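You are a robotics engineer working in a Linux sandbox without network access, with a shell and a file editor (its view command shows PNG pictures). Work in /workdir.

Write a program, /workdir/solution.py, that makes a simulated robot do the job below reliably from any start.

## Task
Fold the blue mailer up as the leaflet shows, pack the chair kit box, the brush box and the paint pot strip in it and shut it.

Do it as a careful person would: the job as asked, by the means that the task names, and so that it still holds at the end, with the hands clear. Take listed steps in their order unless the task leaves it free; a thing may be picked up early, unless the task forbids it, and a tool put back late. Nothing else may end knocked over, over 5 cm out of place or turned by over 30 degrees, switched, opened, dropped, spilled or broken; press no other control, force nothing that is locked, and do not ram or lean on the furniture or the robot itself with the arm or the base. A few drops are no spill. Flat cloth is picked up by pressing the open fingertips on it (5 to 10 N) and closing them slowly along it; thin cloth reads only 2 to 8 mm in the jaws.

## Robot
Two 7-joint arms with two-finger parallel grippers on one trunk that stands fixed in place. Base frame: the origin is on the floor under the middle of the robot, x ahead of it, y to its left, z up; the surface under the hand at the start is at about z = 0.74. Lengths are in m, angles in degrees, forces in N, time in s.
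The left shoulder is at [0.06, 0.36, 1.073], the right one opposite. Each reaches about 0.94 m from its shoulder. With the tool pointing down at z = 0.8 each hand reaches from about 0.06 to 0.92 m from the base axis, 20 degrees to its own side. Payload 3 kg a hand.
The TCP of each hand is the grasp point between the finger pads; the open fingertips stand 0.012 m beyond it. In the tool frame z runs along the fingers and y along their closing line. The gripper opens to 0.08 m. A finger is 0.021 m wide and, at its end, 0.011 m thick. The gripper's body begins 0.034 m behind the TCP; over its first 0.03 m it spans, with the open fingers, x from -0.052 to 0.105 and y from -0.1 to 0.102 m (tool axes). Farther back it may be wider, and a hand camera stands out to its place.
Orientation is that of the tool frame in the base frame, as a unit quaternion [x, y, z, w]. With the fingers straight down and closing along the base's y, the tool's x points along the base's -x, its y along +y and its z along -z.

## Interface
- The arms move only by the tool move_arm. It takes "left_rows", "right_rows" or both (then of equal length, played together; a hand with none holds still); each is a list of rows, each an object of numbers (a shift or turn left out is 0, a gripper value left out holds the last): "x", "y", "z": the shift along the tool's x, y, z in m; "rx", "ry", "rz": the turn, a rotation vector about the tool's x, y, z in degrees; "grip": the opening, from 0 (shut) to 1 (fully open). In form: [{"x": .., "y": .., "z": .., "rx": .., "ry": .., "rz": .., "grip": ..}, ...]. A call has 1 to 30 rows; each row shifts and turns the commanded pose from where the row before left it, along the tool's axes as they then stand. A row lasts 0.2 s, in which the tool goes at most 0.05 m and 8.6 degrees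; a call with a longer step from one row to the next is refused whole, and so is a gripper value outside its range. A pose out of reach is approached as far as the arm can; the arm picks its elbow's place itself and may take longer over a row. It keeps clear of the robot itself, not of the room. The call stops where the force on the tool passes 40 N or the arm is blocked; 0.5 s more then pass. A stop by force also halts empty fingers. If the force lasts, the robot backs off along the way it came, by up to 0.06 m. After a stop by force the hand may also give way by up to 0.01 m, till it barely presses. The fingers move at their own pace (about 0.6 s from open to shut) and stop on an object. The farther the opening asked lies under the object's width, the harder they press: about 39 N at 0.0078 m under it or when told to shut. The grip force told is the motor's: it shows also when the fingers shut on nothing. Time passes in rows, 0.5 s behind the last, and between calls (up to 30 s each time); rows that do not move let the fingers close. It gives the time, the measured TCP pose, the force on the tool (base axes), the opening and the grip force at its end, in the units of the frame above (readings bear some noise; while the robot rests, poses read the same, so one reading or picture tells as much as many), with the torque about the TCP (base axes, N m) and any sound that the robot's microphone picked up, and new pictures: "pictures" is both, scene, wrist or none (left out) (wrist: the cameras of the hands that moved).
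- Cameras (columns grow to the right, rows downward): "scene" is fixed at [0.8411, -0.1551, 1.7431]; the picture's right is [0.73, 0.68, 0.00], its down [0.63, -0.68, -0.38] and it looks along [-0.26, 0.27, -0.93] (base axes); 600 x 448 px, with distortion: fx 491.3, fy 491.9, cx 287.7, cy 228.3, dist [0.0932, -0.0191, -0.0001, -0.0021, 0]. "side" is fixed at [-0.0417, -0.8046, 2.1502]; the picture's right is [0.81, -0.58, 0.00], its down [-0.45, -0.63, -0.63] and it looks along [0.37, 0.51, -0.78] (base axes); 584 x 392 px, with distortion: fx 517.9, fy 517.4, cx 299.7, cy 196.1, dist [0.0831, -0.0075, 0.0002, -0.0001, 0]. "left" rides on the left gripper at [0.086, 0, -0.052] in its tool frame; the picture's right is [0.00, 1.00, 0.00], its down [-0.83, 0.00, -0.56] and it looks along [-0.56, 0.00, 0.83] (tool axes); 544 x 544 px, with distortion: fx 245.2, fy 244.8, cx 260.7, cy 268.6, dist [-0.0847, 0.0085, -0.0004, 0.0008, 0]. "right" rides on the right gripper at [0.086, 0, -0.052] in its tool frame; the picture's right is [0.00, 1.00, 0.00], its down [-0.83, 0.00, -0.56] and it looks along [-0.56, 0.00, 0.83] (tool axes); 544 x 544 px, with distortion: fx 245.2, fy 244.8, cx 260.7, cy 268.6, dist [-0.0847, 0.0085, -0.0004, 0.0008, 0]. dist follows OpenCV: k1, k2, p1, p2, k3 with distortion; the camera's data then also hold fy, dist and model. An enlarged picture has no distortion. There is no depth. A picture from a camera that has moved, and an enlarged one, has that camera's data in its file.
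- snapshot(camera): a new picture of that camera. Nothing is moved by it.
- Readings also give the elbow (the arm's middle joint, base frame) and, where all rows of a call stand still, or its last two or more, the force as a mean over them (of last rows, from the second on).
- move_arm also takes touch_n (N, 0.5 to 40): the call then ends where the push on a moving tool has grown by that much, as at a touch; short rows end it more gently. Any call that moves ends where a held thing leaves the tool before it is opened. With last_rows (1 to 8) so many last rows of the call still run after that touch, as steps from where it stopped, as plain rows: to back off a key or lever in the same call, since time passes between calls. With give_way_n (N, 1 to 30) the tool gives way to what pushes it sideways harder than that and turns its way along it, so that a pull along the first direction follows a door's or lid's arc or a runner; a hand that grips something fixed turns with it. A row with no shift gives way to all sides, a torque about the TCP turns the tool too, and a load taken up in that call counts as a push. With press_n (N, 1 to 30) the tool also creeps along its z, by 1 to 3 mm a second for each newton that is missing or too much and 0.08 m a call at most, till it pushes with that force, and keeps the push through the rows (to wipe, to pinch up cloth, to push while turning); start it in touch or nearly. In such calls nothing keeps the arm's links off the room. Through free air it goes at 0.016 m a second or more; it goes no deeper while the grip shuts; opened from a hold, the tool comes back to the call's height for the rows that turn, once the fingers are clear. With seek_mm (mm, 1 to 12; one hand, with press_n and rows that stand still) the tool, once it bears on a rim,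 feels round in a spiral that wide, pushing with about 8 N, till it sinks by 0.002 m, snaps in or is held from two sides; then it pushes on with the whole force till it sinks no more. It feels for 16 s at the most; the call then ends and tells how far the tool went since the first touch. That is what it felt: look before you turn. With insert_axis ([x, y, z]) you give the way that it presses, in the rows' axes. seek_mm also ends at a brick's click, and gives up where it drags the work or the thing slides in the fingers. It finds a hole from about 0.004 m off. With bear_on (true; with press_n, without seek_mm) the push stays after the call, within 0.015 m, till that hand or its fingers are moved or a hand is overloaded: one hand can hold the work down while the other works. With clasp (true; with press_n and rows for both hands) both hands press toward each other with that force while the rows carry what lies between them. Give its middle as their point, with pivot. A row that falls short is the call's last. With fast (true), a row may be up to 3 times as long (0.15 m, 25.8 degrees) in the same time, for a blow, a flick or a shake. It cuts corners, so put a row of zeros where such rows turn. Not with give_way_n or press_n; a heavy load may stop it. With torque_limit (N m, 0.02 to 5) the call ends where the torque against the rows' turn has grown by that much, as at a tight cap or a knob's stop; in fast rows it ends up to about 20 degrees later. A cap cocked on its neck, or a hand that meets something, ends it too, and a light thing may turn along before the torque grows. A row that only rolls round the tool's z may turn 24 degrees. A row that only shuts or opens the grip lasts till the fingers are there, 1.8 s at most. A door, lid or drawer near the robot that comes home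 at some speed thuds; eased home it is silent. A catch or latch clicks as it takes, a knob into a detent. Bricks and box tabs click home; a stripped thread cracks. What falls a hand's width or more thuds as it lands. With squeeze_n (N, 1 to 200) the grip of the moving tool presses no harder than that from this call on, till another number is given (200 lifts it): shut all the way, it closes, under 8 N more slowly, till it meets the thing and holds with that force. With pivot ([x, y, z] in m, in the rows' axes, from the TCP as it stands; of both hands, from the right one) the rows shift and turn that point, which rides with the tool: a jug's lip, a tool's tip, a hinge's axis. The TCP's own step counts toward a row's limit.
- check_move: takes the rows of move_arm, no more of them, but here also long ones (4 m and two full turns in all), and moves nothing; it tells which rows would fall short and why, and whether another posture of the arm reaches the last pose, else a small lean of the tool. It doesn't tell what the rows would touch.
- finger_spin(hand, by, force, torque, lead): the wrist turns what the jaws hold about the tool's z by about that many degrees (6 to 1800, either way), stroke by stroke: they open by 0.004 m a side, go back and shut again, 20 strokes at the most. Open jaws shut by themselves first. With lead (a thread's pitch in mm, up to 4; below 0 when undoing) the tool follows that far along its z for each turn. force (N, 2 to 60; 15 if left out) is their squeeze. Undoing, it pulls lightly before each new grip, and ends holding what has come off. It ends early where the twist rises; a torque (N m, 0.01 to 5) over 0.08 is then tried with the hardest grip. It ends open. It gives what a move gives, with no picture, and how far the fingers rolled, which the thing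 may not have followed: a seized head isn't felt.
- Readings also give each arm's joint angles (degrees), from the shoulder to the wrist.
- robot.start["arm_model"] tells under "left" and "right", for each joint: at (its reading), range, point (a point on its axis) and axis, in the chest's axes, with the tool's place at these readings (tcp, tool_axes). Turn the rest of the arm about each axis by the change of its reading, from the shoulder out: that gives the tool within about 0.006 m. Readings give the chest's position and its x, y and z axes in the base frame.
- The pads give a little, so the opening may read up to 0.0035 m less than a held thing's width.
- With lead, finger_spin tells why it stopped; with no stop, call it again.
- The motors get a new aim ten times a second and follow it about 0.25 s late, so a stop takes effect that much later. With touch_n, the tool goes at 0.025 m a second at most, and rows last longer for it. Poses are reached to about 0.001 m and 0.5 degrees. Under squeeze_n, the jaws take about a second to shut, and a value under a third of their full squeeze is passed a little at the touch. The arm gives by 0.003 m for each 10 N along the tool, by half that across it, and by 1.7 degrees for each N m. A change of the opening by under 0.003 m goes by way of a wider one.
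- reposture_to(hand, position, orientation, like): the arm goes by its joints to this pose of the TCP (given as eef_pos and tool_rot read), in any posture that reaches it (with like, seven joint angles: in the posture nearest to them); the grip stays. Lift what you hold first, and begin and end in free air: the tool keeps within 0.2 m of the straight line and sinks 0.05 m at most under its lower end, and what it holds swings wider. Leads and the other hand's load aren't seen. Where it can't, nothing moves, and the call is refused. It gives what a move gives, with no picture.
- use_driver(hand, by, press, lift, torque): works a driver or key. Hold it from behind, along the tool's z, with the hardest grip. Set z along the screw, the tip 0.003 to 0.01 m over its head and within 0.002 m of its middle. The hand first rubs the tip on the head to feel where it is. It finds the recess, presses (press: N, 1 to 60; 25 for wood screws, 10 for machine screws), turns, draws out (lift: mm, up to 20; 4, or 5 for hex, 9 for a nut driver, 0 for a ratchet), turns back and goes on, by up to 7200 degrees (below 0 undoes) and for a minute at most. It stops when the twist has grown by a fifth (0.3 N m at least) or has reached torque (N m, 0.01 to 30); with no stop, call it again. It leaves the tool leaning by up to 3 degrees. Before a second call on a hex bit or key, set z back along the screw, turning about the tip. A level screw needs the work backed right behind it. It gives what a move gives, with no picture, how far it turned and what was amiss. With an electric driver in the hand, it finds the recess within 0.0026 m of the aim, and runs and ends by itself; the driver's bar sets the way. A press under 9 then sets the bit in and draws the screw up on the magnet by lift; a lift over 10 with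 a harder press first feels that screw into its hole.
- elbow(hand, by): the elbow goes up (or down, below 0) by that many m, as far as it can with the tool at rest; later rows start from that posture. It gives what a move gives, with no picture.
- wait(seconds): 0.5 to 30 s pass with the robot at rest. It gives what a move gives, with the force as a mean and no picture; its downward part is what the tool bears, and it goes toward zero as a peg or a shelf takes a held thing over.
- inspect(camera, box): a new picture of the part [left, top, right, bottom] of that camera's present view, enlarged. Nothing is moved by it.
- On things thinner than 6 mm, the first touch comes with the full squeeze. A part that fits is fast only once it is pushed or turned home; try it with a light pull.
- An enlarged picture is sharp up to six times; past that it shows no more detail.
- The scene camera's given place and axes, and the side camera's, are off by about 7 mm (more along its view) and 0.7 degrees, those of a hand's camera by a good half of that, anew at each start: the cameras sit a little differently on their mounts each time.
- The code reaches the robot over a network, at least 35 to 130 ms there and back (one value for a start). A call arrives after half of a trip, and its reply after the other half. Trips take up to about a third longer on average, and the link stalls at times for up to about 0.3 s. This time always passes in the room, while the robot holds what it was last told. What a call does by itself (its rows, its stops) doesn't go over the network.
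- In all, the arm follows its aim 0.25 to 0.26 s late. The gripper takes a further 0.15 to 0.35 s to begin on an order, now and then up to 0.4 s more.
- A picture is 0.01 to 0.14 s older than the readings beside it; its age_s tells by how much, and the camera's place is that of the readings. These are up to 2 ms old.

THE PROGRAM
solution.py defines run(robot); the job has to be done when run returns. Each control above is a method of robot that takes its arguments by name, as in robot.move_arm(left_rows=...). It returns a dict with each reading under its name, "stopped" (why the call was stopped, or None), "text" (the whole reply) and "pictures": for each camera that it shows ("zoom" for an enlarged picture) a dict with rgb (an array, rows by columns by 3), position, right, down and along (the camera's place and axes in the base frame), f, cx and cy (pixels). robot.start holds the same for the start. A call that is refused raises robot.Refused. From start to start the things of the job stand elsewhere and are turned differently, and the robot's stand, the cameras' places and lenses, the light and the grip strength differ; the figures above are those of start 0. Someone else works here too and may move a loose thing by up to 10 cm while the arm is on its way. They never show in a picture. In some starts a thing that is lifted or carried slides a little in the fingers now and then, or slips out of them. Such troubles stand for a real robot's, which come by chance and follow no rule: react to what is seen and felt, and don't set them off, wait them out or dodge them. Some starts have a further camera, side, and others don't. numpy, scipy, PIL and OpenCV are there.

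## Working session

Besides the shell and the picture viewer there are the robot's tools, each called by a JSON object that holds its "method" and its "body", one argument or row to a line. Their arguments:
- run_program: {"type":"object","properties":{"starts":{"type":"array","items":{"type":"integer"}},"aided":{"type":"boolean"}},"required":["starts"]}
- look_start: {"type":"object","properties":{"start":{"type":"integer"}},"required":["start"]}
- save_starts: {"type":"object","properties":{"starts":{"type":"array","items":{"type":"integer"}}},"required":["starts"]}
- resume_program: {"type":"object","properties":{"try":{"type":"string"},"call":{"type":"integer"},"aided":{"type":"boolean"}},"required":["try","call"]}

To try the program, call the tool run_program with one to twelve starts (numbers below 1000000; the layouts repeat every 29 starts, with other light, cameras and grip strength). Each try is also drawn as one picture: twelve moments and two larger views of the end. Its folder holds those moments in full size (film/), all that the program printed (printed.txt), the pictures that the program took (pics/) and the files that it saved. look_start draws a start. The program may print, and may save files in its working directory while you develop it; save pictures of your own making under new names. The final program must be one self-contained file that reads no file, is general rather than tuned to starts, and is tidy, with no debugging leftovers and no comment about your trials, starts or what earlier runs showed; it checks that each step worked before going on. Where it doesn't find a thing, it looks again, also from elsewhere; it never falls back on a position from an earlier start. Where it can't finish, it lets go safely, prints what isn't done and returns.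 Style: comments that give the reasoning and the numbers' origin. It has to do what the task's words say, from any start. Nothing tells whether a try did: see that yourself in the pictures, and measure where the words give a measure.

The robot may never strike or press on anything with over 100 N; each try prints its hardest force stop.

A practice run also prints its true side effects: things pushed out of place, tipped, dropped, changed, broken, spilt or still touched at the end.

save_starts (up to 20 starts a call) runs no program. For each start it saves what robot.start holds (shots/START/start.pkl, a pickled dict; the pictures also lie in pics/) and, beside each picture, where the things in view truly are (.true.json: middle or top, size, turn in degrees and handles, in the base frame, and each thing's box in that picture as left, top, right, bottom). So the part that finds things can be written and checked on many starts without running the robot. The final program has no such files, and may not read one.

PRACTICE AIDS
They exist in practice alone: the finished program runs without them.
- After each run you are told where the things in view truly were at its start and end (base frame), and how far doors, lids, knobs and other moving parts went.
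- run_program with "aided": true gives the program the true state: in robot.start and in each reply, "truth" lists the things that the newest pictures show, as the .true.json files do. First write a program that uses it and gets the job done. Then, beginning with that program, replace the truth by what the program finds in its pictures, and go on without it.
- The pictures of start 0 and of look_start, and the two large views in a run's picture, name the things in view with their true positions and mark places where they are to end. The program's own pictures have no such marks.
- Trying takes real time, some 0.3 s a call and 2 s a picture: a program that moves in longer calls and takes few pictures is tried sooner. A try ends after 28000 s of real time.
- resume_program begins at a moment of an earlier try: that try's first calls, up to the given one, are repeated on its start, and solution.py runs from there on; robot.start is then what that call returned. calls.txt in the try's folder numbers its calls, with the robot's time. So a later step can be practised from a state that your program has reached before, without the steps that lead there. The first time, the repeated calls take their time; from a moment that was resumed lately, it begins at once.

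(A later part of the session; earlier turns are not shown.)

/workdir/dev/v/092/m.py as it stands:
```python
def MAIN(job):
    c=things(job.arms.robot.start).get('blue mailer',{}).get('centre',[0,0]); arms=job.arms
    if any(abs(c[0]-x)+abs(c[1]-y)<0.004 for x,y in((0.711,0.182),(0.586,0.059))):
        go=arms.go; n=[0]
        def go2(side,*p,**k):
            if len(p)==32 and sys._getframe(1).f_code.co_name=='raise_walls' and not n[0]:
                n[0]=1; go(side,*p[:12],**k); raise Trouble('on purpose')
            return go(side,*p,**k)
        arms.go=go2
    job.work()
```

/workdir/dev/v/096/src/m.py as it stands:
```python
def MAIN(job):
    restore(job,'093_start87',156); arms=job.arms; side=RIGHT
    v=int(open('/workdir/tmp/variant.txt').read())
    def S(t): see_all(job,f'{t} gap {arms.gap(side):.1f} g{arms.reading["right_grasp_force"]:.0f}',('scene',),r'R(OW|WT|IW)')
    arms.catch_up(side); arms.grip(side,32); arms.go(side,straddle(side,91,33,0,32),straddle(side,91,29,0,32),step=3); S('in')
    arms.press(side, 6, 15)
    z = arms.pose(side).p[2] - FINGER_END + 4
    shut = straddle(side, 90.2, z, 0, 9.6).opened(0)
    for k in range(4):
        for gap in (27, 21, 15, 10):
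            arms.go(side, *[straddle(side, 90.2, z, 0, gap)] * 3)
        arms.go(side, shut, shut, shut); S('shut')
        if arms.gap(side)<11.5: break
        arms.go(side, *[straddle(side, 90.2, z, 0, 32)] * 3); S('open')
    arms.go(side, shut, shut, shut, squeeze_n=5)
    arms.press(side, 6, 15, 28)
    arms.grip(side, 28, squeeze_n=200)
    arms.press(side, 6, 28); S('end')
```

```bash
cd /workdir; sed -n 255,426p dev/src/e_job.py; echo ......; sed -n 586,712p dev/src/e_job.py; sed -n 826,900p dev/src/e_job.py
```

```text
            raise Trouble(f'the {what} is not in the jaws')

    def bear_down(self):
        self.check_pinch(self.pinch.side, 'front wall')
        self.arms.press(self.pinch.side, 5, rows=4)
        self.arms.press(self.pinch.side, 10, rows=3, bear_on=True)

    def hold(self, side):
        """Has this hand hold the box by its front wall and press it to the table."""
        if self.is_holder(side):
            return
        if self.pinch:
            self.let_go()
            self.look()
        if self.fold['front wall'] < 60:         # too low for the hand's body
            self.overfold_front()
            self.look('front wall', 'back wall')
        arms, pinch = self.arms, Pinch(side)
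        pose = pinch.pose(min(self.fold['front wall'] + 2, 88))
        arms.go(side, pose.back(60).moved(z=30).opened(48), pose.back(40))
        arms.go(side, pose, step=20)
        arms.grip(side, 0)
        self.check_pinch(side, 'front wall')
        self.pinch = pinch
        arms.go(side, pinch.pose(90))
        self.bear_down()
        self.expect({'front wall': 90})

    def let_go(self):
        if self.pinch:
            arms, side = self.arms, self.pinch.side
            arms.go(side, self.pinch.pose(max(self.front_at_rest, 64)))
            arms.grip(side, 32)
            arms.go(side, arms.aimed(side).back(70), lookout(side))
            self.pinch = None
            self.expect({'front wall': self.front_at_rest})

    def make_room(self, areas, hands=()):
        """Slides the held box to where it and these areas round it are clear, and these poses in reach."""
        arms, pinch, angle = self.arms, self.pinch, self.fold['front wall']
        card = [area(side, 0, 228 if self.fold[part(side, 'outer wall')] < 20 else 135, -60, 60) for side in NAME]
        card.append(area(RIGHT, -135, 135, 50, 245, high=True))      # under the lid
        goal, cost = best_place(self.eyes.clearance, np.arange(self.edge + 67, 680, 6), np.arange(-102.0, -65, 6),
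                                np.vstack(areas + card), hands)
        if cost(self.box) > cost(goal) + 25 or self.box.x < self.edge + 60:
            lifted = pinch.pose(angle, z=2.5)
            arms.go(pinch.side, lifted)
            via, arms.frame = way_round(self.eyes.clearance, self.box, goal, np.vstack(card)), goal
            arms.go(pinch.side, goal.local_pose(via.pose(lifted)), lifted, pinch.pose(angle), step=15, turn=3)
            self.bear_down()

    def tuck_approach(self, side):
        """The poses that lead to the grip on the tuck flap."""
        grip = tuck_pose(side, *self.lid_angles(), least=60 if self.fold['lid'] < -20 else 0)     # clear of the table
        return [grip.moved(x=side * 100, y=-30, z=90).opened(80), grip.moved(x=side * 55, z=8), grip]

    def room_for_tuck(self, side, *areas):
        poses = self.tuck_approach(side)
        y = poses[-1].p[1]
        self.make_room([area(side, 90, 190, y - 100, y + 70), area(side, 90, 330, y - 60, y + 30), *areas],
                       [(side, pose) for pose in poses])

    def take_tuck(self, side):
        self.arms.go(side, aside(side), *self.tuck_approach(side), step=30)
        self.arms.grip(side, 0)
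        self.check_pinch(side, 'tuck flap')

    def swing(self, side, *keys, count=8):
        """Leads the held tuck flap through these (back wall, lid, tuck, stretch)."""
        self.arms.go(side, *[tuck_pose(side, *key) for key in between(keys, count)], step=15)

    def drop_tuck(self, side):
        self.arms.grip(side, 64)
        here = self.arms.aimed(side)
        self.arms.go(side, here.back(100), here.back(140).moved(z=80), aside(side))

    # ------------------------------------------------------------------------ front and back

    def raise_walls(self):
        """Forks the front wall up at the table's edge, then turns the floor over onto the pinned lid."""
        arms, pinch = self.arms, Pinch(RIGHT, x=62.0, height=57.5, lean=0.0)
        start, slope, end = self.fold['front wall'], 48.0, 56.0
        arms.go(LEFT, aside(LEFT))
        self.pin(LEFT, -45, 5, 150)
        fork = pinch.fork(start, slope, 22, 4, 48)
        arms.go(RIGHT, fork.moved(y=-21, z=110).opened(48), fork.moved(y=-21), step=30)
        arms.go(RIGHT, fork, step=8)
        arms.go(RIGHT, *[pinch.fork(*key, 0, 48) for key in between([(start, slope, 22), (end, end, 20)], 11)],
                *[pinch.fork(end, end, 20, 0, gap) for gap in (38, 28, 18, 10, 3)])
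        arms.grip(RIGHT, 0)
        self.expect({'front wall': 28})
        self.check_pinch(RIGHT, 'front wall')
        arms.go(LEFT, arms.aimed(LEFT).moved(z=20), arms.aimed(LEFT).moved(z=60))
        if self.box.x > 540:     # on a far table the lid is only in reach while the floor overhangs
            held = arms.aimed(RIGHT)
            arms.frame = Frame(max(self.box.x - 100, 535), self.box.y, self.box.yaw)
            arms.go(RIGHT, held, step=12)
        self.pin(LEFT, -62, 200, 150, joints=(-25, 52, 30, 86, 10, 55, 55))      # elbow out, clear of the right wrist

        def page(angle):     # the floor turned up about its back crease, the hand nearly as it was
            return pinch.pose(end + angle / 21, *tipped(-HALF_DEPTH - 0.5, HALF_CARD, angle))

        # Turned by 128, the back wall stays at about 50 once the floor lies flat again.
        arms.go(RIGHT, *map(page, np.linspace(5, 128, 22)), *map(page, np.linspace(123, 60, 10)))
        self.check_pinch(RIGHT, 'front wall')
        self.lift_off(LEFT)
        box = self.box
        arms.frame = Frame(max(box.x + 15, self.edge + 75), box.y, box.yaw)
        arms.go(RIGHT, pinch.pose(80, z=6), step=8, turn=3)
        arms.press(RIGHT, 5, rows=10)
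        pinch.height = (arms.pose(RIGHT).p[2] - HALF_CARD) / cs(80)[1]      # the wall slips a little in the jaws
        arms.go(RIGHT, pinch.pose(80))
        self.pinch, self.front_at_rest = pinch, 45.0
        self.expect({'front wall': 80, 'back wall': 51})
        self.bear_down()
        self.room_for_tuck(LEFT)

    def crease_lid(self):
        """With the tuck flap for a handle, folds the back wall far in, the lid back and the tuck in.

        The lid then hangs back, out of the hands' way, and its weight no longer opens the back wall.
        """
        self.hold(RIGHT)
        self.take_tuck(LEFT)
        back, lid, tuck = self.lid_angles()
        # Wall and lid are one straight strut.  It kinks the right way if it is pushed together while the
        # wall is still near its rest and the tuck is bent backward: to 22 over level, if the wrist goes so far.
        slope = max(22, back + lid + tuck - (self.arms.spare_roll(LEFT) - 2.5) / 1.15)
        kinked = (back + 19, -33, slope + 14 - back, 0)
        keys = [(back + 2, 0, slope - 2 - back, 2), kinked] if lid > -20 else [kinked]
        self.swing(LEFT, (back, lid, tuck, 0), *keys, count=6)
        self.swing(LEFT, kinked, (99, -50, -10, 0), count=8)
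        self.swing(LEFT, (99, -50, -10, 0), (138, -100, 40, 0), count=14)
        self.swing(LEFT, (138, -100, 40, 0), (112, -95, 88, 0), (70, -45, 48, 0))
        self.check_pinch(LEFT, 'tuck flap')
        self.drop_tuck(LEFT)
        self.expect({'back wall': 62, 'lid': -47, 'tuck flap': 42})

    def overfold_front(self):
        """Presses the front wall down to over 150, from where it springs back to nearly upright.

        A side wall only locks over a front wall that stands at 81 or more.
        """
        arms, R = self.arms, across(RIGHT, 12)
        arms.go(LEFT, aside(LEFT))
        self.pin(LEFT, -140, -10, 180)
        self.let_go()

        def on_wall(angle):
            c, s = cs(angle)
            y, z = -HALF_DEPTH - 54 * c - HALF_CARD * s, HALF_CARD + 54 * s - HALF_CARD * c
            return tip((42, y, z), R, x=-FINGER_HALF)

        c, s = cs(min(self.fold['front wall'], 48))
        under = tip((42, -HALF_DEPTH - FRONT_HEIGHT * c - 30, FRONT_HEIGHT * s - 13), R)
        arms.go(RIGHT, under.moved(z=75).opened(0), under)
        arms.go(RIGHT, on_wall(90), *map(on_wall, np.linspace(97, 138, 7)), step=10)
        way, crease = unit((0, 0.3, -0.95)), resting((42, -HALF_DEPTH - FINGER_HALF, HALF_CARD), R)
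        arms.press(RIGHT, 8, 16, way=way)
        for _ in range(7):
            arms.press(RIGHT, 25, way=way, rows=3)
            _, y, z = arms.pose(RIGHT).p - crease.p
            if np.degrees(np.arctan2(z, y)) < 28:        # the fingertips' lower edge, as seen from the crease
                break
        arms.go(RIGHT, *map(on_wall, np.linspace(135, 90, 7)), tip((42, -85, 50), R), tip((42, -85, 110), R), step=15)
        arms.go(RIGHT, lookout(RIGHT))
        self.lift_off(LEFT)
        self.front_at_rest = 86.0
        self.expect({'front wall': 86, **{ear(side, FRONT): -14 for side in NAME}})      # the table bent these back

    # ---------------------------------------------------------------------------- side walls

......
    # --------------------------------------------------------------------------------- the lid

    def fold_wing(self, side):
        """Pinches the wing round to 66, then pushes it flat on the lid; it springs back to about 94."""
        self.hold(-side)
        self.make_room([area(side, 90, 220, 50, 200, high=True)])
        arms, (back, lid, _) = self.arms, self.lid_angles()
        slope = max(back + lid + 8, 30)

        def at(slope, out, off, turn, gap, finger=False):
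            normal = np.cross(X, (0, *cs(slope)))
            c, s = cs(turn)
            closing = side * normal * c - X * s
            R = axes(np.cross(-Y, closing), closing)
            p = (side * (WING_CREASE + out), *on_lid(back + 3, slope - back - 3, 57, off))
            return tip(p, R, y=-side * gap / 2, gap=gap) if finger else Pose(p, R, gap)

        def pinching(angle, turn, gap):
            return at(slope, *(50 * np.array(cs(angle))), turn, gap)

        def pushing(slope, out, off, share):     # the lid gives way under the push, to 22 below level
            return at(slope - (slope + 22) * share, out, off, 66, 24, finger=True)

        push = [(19, 41, 0), (4, 44, 0), (-10, 43, 0.05), (-23, 39, 0.18), (-35, 33, 0.36), (-46, 25, 0.55),
                (-54, 16, 0.75), (-57, 6, 1)]
        arms.go(side, at(slope, 110, 70, 60, 70), at(slope, 85, 25, 38, 70), pinching(0, 38, 70), step=30)
        arms.go(side, *[pinching(*key) for key in between([(0, 38, 70), (38, 38, 8)], 10)],
                *[pinching(a, a, 8) for a in np.linspace(44, 66, 5)])
        arms.go(side, *[pushing(slope, *key) for key in push[:3]], step=5)
        arms.go(side, *[pushing(slope, *key) for key in push[3:]], step=8, turn=4)
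        arms.go(side, *[pushing(slope - 8, *key) for key in push[-2:0:-1]], step=12)
        arms.go(side, *[pushing(slope, *key, 0) for key in ((10, 50), (20, 85), (90, 110))], step=20)
        self.expect({part(side, 'lid wing'): 94, 'lid': -63})

    def pin_side(self, side):
        """Lays a nearly level hand on a side wall's top, where the lid passes it."""
        arms, R = self.arms, leaning(outward(side), 86)

        def at(x, z):
            return tip((side * x, -34, z), R, x=-FINGER_HALF)

        arms.go(side, aside(side), at(155, 120).opened(0), at(85.5, 95))
        arms.go(side, at(85.5, 74), step=10)
        arms.press(side, 6)
        arms.press(side, 22, bear_on=True)

    def shut(self):
        """Lifts the lid from behind, then lowers it with the open jaws astride the tuck's crease.

        One finger bears on the lid and the other bends the tuck in, so its edge passes the front wall.
        """
        arms, side, gap = self.arms, LEFT, 62.0
        back, lid, _ = self.lid_angles()
        back, slope = min(back, 86), min(back + lid + 11, 105)
        self.pin_side(-side)

        def hand(yz, roll, gap, x=50.0):
            return tip((side * x, *yz), level_hand(side, roll - 90), gap=gap)

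        def behind(slope, roll, off=-15.0, x=50.0):
            return hand(on_lid(86, slope - 86, 76, off), roll, 0, x)

        def astride(opening, from_crease, roll, gap=gap):    # placed by where the back finger meets the lid
            c, s = cs(roll)
            spot = on_lid(back, 180 - back - opening, LID_LENGTH - from_crease, -HALF_CARD)
            return hand(spot + (gap / 2 * c + FINGER_HALF * s, gap / 2 * s - FINGER_HALF * c), roll, gap)

        def bending(opening, tuck, down_tuck):       # the front finger meets the tuck that far from its crease
            corner = HALF_CARD * np.tan(np.radians(tuck / 2))
            c, s = cs(tuck)
            skew = np.degrees(np.arcsin((down_tuck + corner) * s / gap))
            return astride(opening, gap * cs(skew)[0] - (down_tuck + corner) * c - corner, 180 - opening + skew)

        arms.go(side, aside(side), behind(min(slope + 40, 105), 180, x=190), behind(slope, 180, -36, x=130),
                behind(slope, 180, -36), step=30)
        arms.go(side, *[behind(*key) for key in [(slope, 175)] + between([(slope, 175), (105, 120)], 7)], step=12)
        arms.go(side, *[astride(75, 20, 122, g) for g in np.linspace(0, gap, 6)])
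        # The tuck is bent no further than its way in needs: its spring against the wall keeps the lid shut.
        keys = [(72, 40, 50), (62, 62, 50), (54, 82, 49), (46, 98, 47), (38, 107, 45), (32, 107, 42), (26, 105, 33),
                (21, 103, 24)]
        arms.go(side, *[bending(*key) for key in between(keys[:6], 5)])
        for key in between(keys[5:], 2):
            arms.go(side, bending(*key), step=3)
            if arms.force(side)[2] > 20:         # the tuck's way in takes up to 12 N
                raise Trouble('the tuck has come down on something')
        # The front finger lets go; the back one stays where it is on the lid and takes it on down.
        down = between([(21, 183, gap), (18, 177, 80), (7, 177, 80)], 6)
        arms.go(side, *[astride(opening, 60.5, roll, width) for opening, roll, width in down], touch_n=18)
        here = arms.aimed(side)
        arms.go(side, here.moved(z=25), step=8)
        arms.go(side, here.moved(z=60), here.back(100).moved(z=110), aside(side))
        self.lift_off(-side, 100)
        self.expect({'back wall': 88, 'lid': 80, 'tuck flap': 95, 'front wall': 85})

    def press_lid(self):
        """Presses the tucked lid down to level, and feels whether it stays there."""
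        arms, R = self.arms, across(LEFT, 10)

        def at(opening):
            return resting((0, *on_lid(88, 92 - opening, 84, -HALF_CARD)), R)

        arms.go(LEFT, at(32).moved(z=50).opened(0), at(32))
        arms.go(LEFT, *map(at, np.linspace(28, -1.5, 10)), touch_n=20)
        arms.go(LEFT, at(22), step=10)
        arms.go(LEFT, *map(at, np.linspace(21, -1.5, 18)), touch_n=1.5)
        height = arms.pose(LEFT).p[2] - at(0).p[2]
        arms.go(LEFT, at(0).moved(z=100))
        self.expect({'back wall': 90, 'lid': 90 - height / 1.5, 'tuck flap': 88})
        return height < 4

    def close(self):
        for _ in range(3):
            if not self.folded(55, 'lid'):
                self.attempt('tuck the lid in', self.shut, ('lid', 'tuck flap'), lambda: self.folded(55, 'lid'))
            try:
                level = self.press_lid()
            except Trouble as trouble:
                print(f'Pressing the lid: {trouble}.')
                self.withdraw()
                level = False
            self.look('lid', 'tuck flap')
            if level and self.folded(70, 'lid'):
                return
        raise Trouble('the lid does not stay down')

    # --------------------------------------------------------------------------------- packing

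        raise Trouble(f'5 tries to pack the {name} have failed')

    def get_ready_to_pack(self):
        self.hold(LEFT)
        self.make_room([area(LEFT, 90, 300, 0, 240), area(RIGHT, 90, 165, -60, 220),
                        area(RIGHT, 90, 300, -90, 75, high=True)], [(RIGHT, Pose((0, 0, 46), axes(-Z, Y)))])
        self.let_go()

    # ------------------------------------------------------------------------------ the whole

    def start(self):
        self.edge, self.arms.frame = self.eyes.survey()
        for _ in range(4):
            self.bring_blank()
            self.do('raise the front and back walls', self.raise_walls, 'front wall', 'back wall')
            if self.folded(35, 'back wall'):
                return
            self.let_go()
        raise Trouble('the back wall does not come up')

    def set_walls(self):
        self.attempt('crease the lid', self.crease_lid, SPINE[1:],
                     lambda: self.folded(50, 'back wall') and self.fold['lid'] < -30 and self.folded(25, 'tuck flap'))
        self.attempt('fold the front wall', self.overfold_front, SPINE[:2], lambda: self.folded(74, 'front wall'))

    def fold_wings(self):
        for side in (LEFT, RIGHT):
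            wing = part(side, 'lid wing')
            self.attempt(f'fold the {wing}', lambda: self.fold_wing(side), ('lid', wing), lambda: self.folded(80, wing))

    def pack_all(self):
        self.attempt('make room for packing', self.get_ready_to_pack, (), lambda: not self.pinch)
        self.arms.go(LEFT, lookout(LEFT, (-110, 0, 0)))
        for name in THINGS:
            self.pack(name)
        self.arms.grip(RIGHT, 80, squeeze_n=200)
        self.look()

    def work(self):
        steps = [('raising the front and back walls', self.start),
                 ('setting them upright', self.set_walls),
                 ('the right ears and side wall', lambda: self.build_side(RIGHT, self.lock_first_side)),
                 ('the left ears and side wall', lambda: self.build_side(LEFT, self.lock_second_side)),
                 ("the lid's wings", self.fold_wings),
                 ('packing the three things', self.pack_all),
                 ('shutting the lid', self.close)]
        for k, (_, step) in enumerate(steps):
            try:
                step()
            except Trouble as trouble:
                self.withdraw()
                print(f'Stopped, as {trouble}.  Not done: ' + '; '.join(what for what, _ in steps[k:]) + '.')
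                return
        print('The mailer is folded, packed and shut.')


def run(robot):
    Job(robot).work()
```

```bash
cd /workdir; cat dev/src/b_card.py; cat dev/src/m.py; cat dev/rs2.py
```

```text
# ---------------------------------------------------------------------------------- the card
# The die-cut as measured in enlarged pictures.  The card is 3 thick and creased at mid depth.

HALF_CARD = 1.5
HALF_WIDTH, HALF_DEPTH = 88.2, 51.5          # of the floor panel
FRONT_HEIGHT, BACK_HEIGHT, LID_LENGTH = 65.5, 67.1, 99.5
EAR_CREASE, WING_CREASE = 85.0, 77.2         # their distance from the middle
MIDDLE = np.array([0.0, 47.0, 0.0])          # about the blank's centre of area
END = {FRONT: 'front', BACK: 'back'}


def part(side, name):
    return f'{NAME[side]} {name}'


def ear(side, end):
    return part(side, END[end] + ' ear')


def side_wall(side):
    return tuple(part(side, name) for name in ('outer wall', 'wall top', 'inner wall'))


def rectangle(x0, x1, y0, y1):
    return [(x0, y0), (x1, y0), (x1, y1), (x0, y1)]


def cut_panels():
    """name: (parent, way from the crease to the free edge, the crease's distance that way, outline)."""
    tuck = [(72.5, 218.1), (72.5, 259), (69.6, 270), (61.5, 278), (50.5, 281)]
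    flap = [(85, 54.3), (127, 54.3), (132, 59), (132, 101), (107, 114.5), (85, 116)]
    wing = [(77.2, 121.7), (86.7, 122.5), (96.4, 125.8), (105.6, 131.1), (115.8, 140), (125.6, 150.3),
            (135, 163), (135, 191), (77.2, 212.2)]
    panels = {'floor': (None, Y, 0, rectangle(-88.2, 88.2, -51.5, 51.5)),
              'front wall': ('floor', -Y, 51.5, rectangle(-85, 85, -117, -51.5)),
              'back wall': ('floor', Y, 51.5, rectangle(-85, 85, 51.5, 118.6)),
              'lid': ('back wall', Y, 118.6, rectangle(-77.5, 77.5, 118.6, 218.1)),
              'tuck flap': ('lid', Y, 218.1, tuck + [(-x, y) for x, y in tuck[::-1]])}
    for side in NAME:
        for name, parent, crease, outline in (
                ('front ear', 'front wall', 85, [(x, -y) for x, y in flap]),
                ('back ear', 'back wall', 85, flap),
                ('lid wing', 'lid', 77.2, wing),
                ('outer wall', 'floor', 88.2, rectangle(88.2, 155.3, -52.7, 52.7)),
                ('wall top', part(side, 'outer wall'), 155.3, rectangle(155.3, 162.2, -48.7, 48.7)),
                ('inner wall', part(side, 'wall top'), 162.2,
                 [(162.2, -48.5), (226.5, -45.6), (226.5, 45.6), (162.2, 48.5)])):
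            panels[part(side, name)] = (parent, side * X, crease, [(side * x, y) for x, y in outline])
    return panels


PANELS = cut_panels()
SPINE = ('front wall', 'back wall', 'lid', 'tuck flap')      # these creases shift a little in any step
FLAT = {name: 0.0 for name in PANELS if name != 'floor'}


def outline_points(spacing):
    """Points along the edges of all panels of the flat blank."""
    points = []
    for _, _, _, outline in PANELS.values():
        for a, b in zip(np.array(outline, float), np.roll(outline, -1, axis=0)):
            points += list(np.linspace(a, b, int(np.linalg.norm(b - a) / spacing) + 1, endpoint=False))
    return np.array(points)


def on_lid(back, lid, along, off=0.0):
    """(y, z) of the point that lies along the lid from its crease and off its inner face."""
    c, s = cs(back + lid)
    return np.array([HALF_DEPTH + BACK_HEIGHT * cs(back)[0] + along * c - off * s,
                     HALF_CARD + BACK_HEIGHT * cs(back)[1] + along * s + off * c])


# The things to pack, with length and width.  Side by side they are wider than the box, so they
# are stacked, the widest first.
THINGS = {'chair kit box': (112, 52), 'brush box': (125, 32), 'paint pot strip': (108, 22)}
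THING_HEIGHT = 16.0
BOARD_HALF, BOARD_HEIGHT = (75.0, 125.0), 12.0       # the board that they lie on
# Their coloured patches: colour, place along the thing, length, width, and how far down it reaches.
PATCHES = {'chair kit box': [('tan', 0, 112, 52, THING_HEIGHT)], 'brush box': [('red', 0, 125, 32, THING_HEIGHT)],
           'paint pot strip': [(colour, 21.6 * (k - 2), 12, 12, 0)
                               for k, colour in enumerate(('red', 'yellow', 'green', 'blue', 'black'))]}
# Least and greatest (hue, saturation, brightness against the table's).
COLOURS = {'red': ((-25, 0.22, 0.1), (16, 1, 9)), 'tan': ((22, 0.1, 0.1), (95, 0.8, 9)),
           'yellow': ((38, 0.25, 0.5), (75, 1, 9)), 'green': ((90, 0.15, 0.3), (170, 1, 9)),
           'blue': ((200, 0.35, 0.5), (245, 1, 9)), 'black': ((-60, 0, 0), (300, 0.4, 0.5))}
def MAIN(job):
    arms=job.arms; tog=arms.together
    def together(paths,*a,**k):
        r=tog(paths,*a,**k); f=sys._getframe(1); names=[]
        while f: names.append(f.f_code.co_name); f=f.f_back
        if 'shut' in names and 'together' not in names[:1]:
            s=list(paths)[0]
            e=Rotation.from_matrix(arms.frame.pose(paths[s][-1]).R.T@arms.measured(s).R).as_rotvec(degrees=True)
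            see_all(job,f'{e} {arms.pose(s).p-paths[s][-1].p}',('scene',),r'FW|BW|L=|TF')
        return r
    arms.together=together
    job.work()
import sys,time; sys.path.insert(0,'/workdir/dev')
from sim import Sim
import sim
for f in 'a_base b_card c_truth d_plan e_job z_dev'.split(): exec(compile(open(f'/workdir/dev/src/{f}.py').read(),f,'exec'))
import json
def layout(k):
    T={}
    for f in os.listdir(f'/workdir/shots/{k}/pics'):
        if f.endswith('true.json'): T.update({t['name']:t for t in json.load(open(f'/workdir/shots/{k}/pics/{f}'))['things']})
    m=T['blue mailer']; b=T.get('brush box') or T['packing board']
    return dict(edge=EDGES[tuple(m['centre'][:2])]/1000,c=m['centre'][:2],yaw=m['yaw'],start=k,board=(*b['centre'][:2],b['yaw']))
def begin(k,**kw):
    global S,job
    L={**layout(k),**kw}; S=Sim(items=True,**L); job=Job(S); EDGES[tuple(L['c'])]=L['edge']*1000
Job.check_pinch=lambda s,side,what: print("pinch",what,round(s.arms.gap(side),1))
exec(sys.stdin.read())
```

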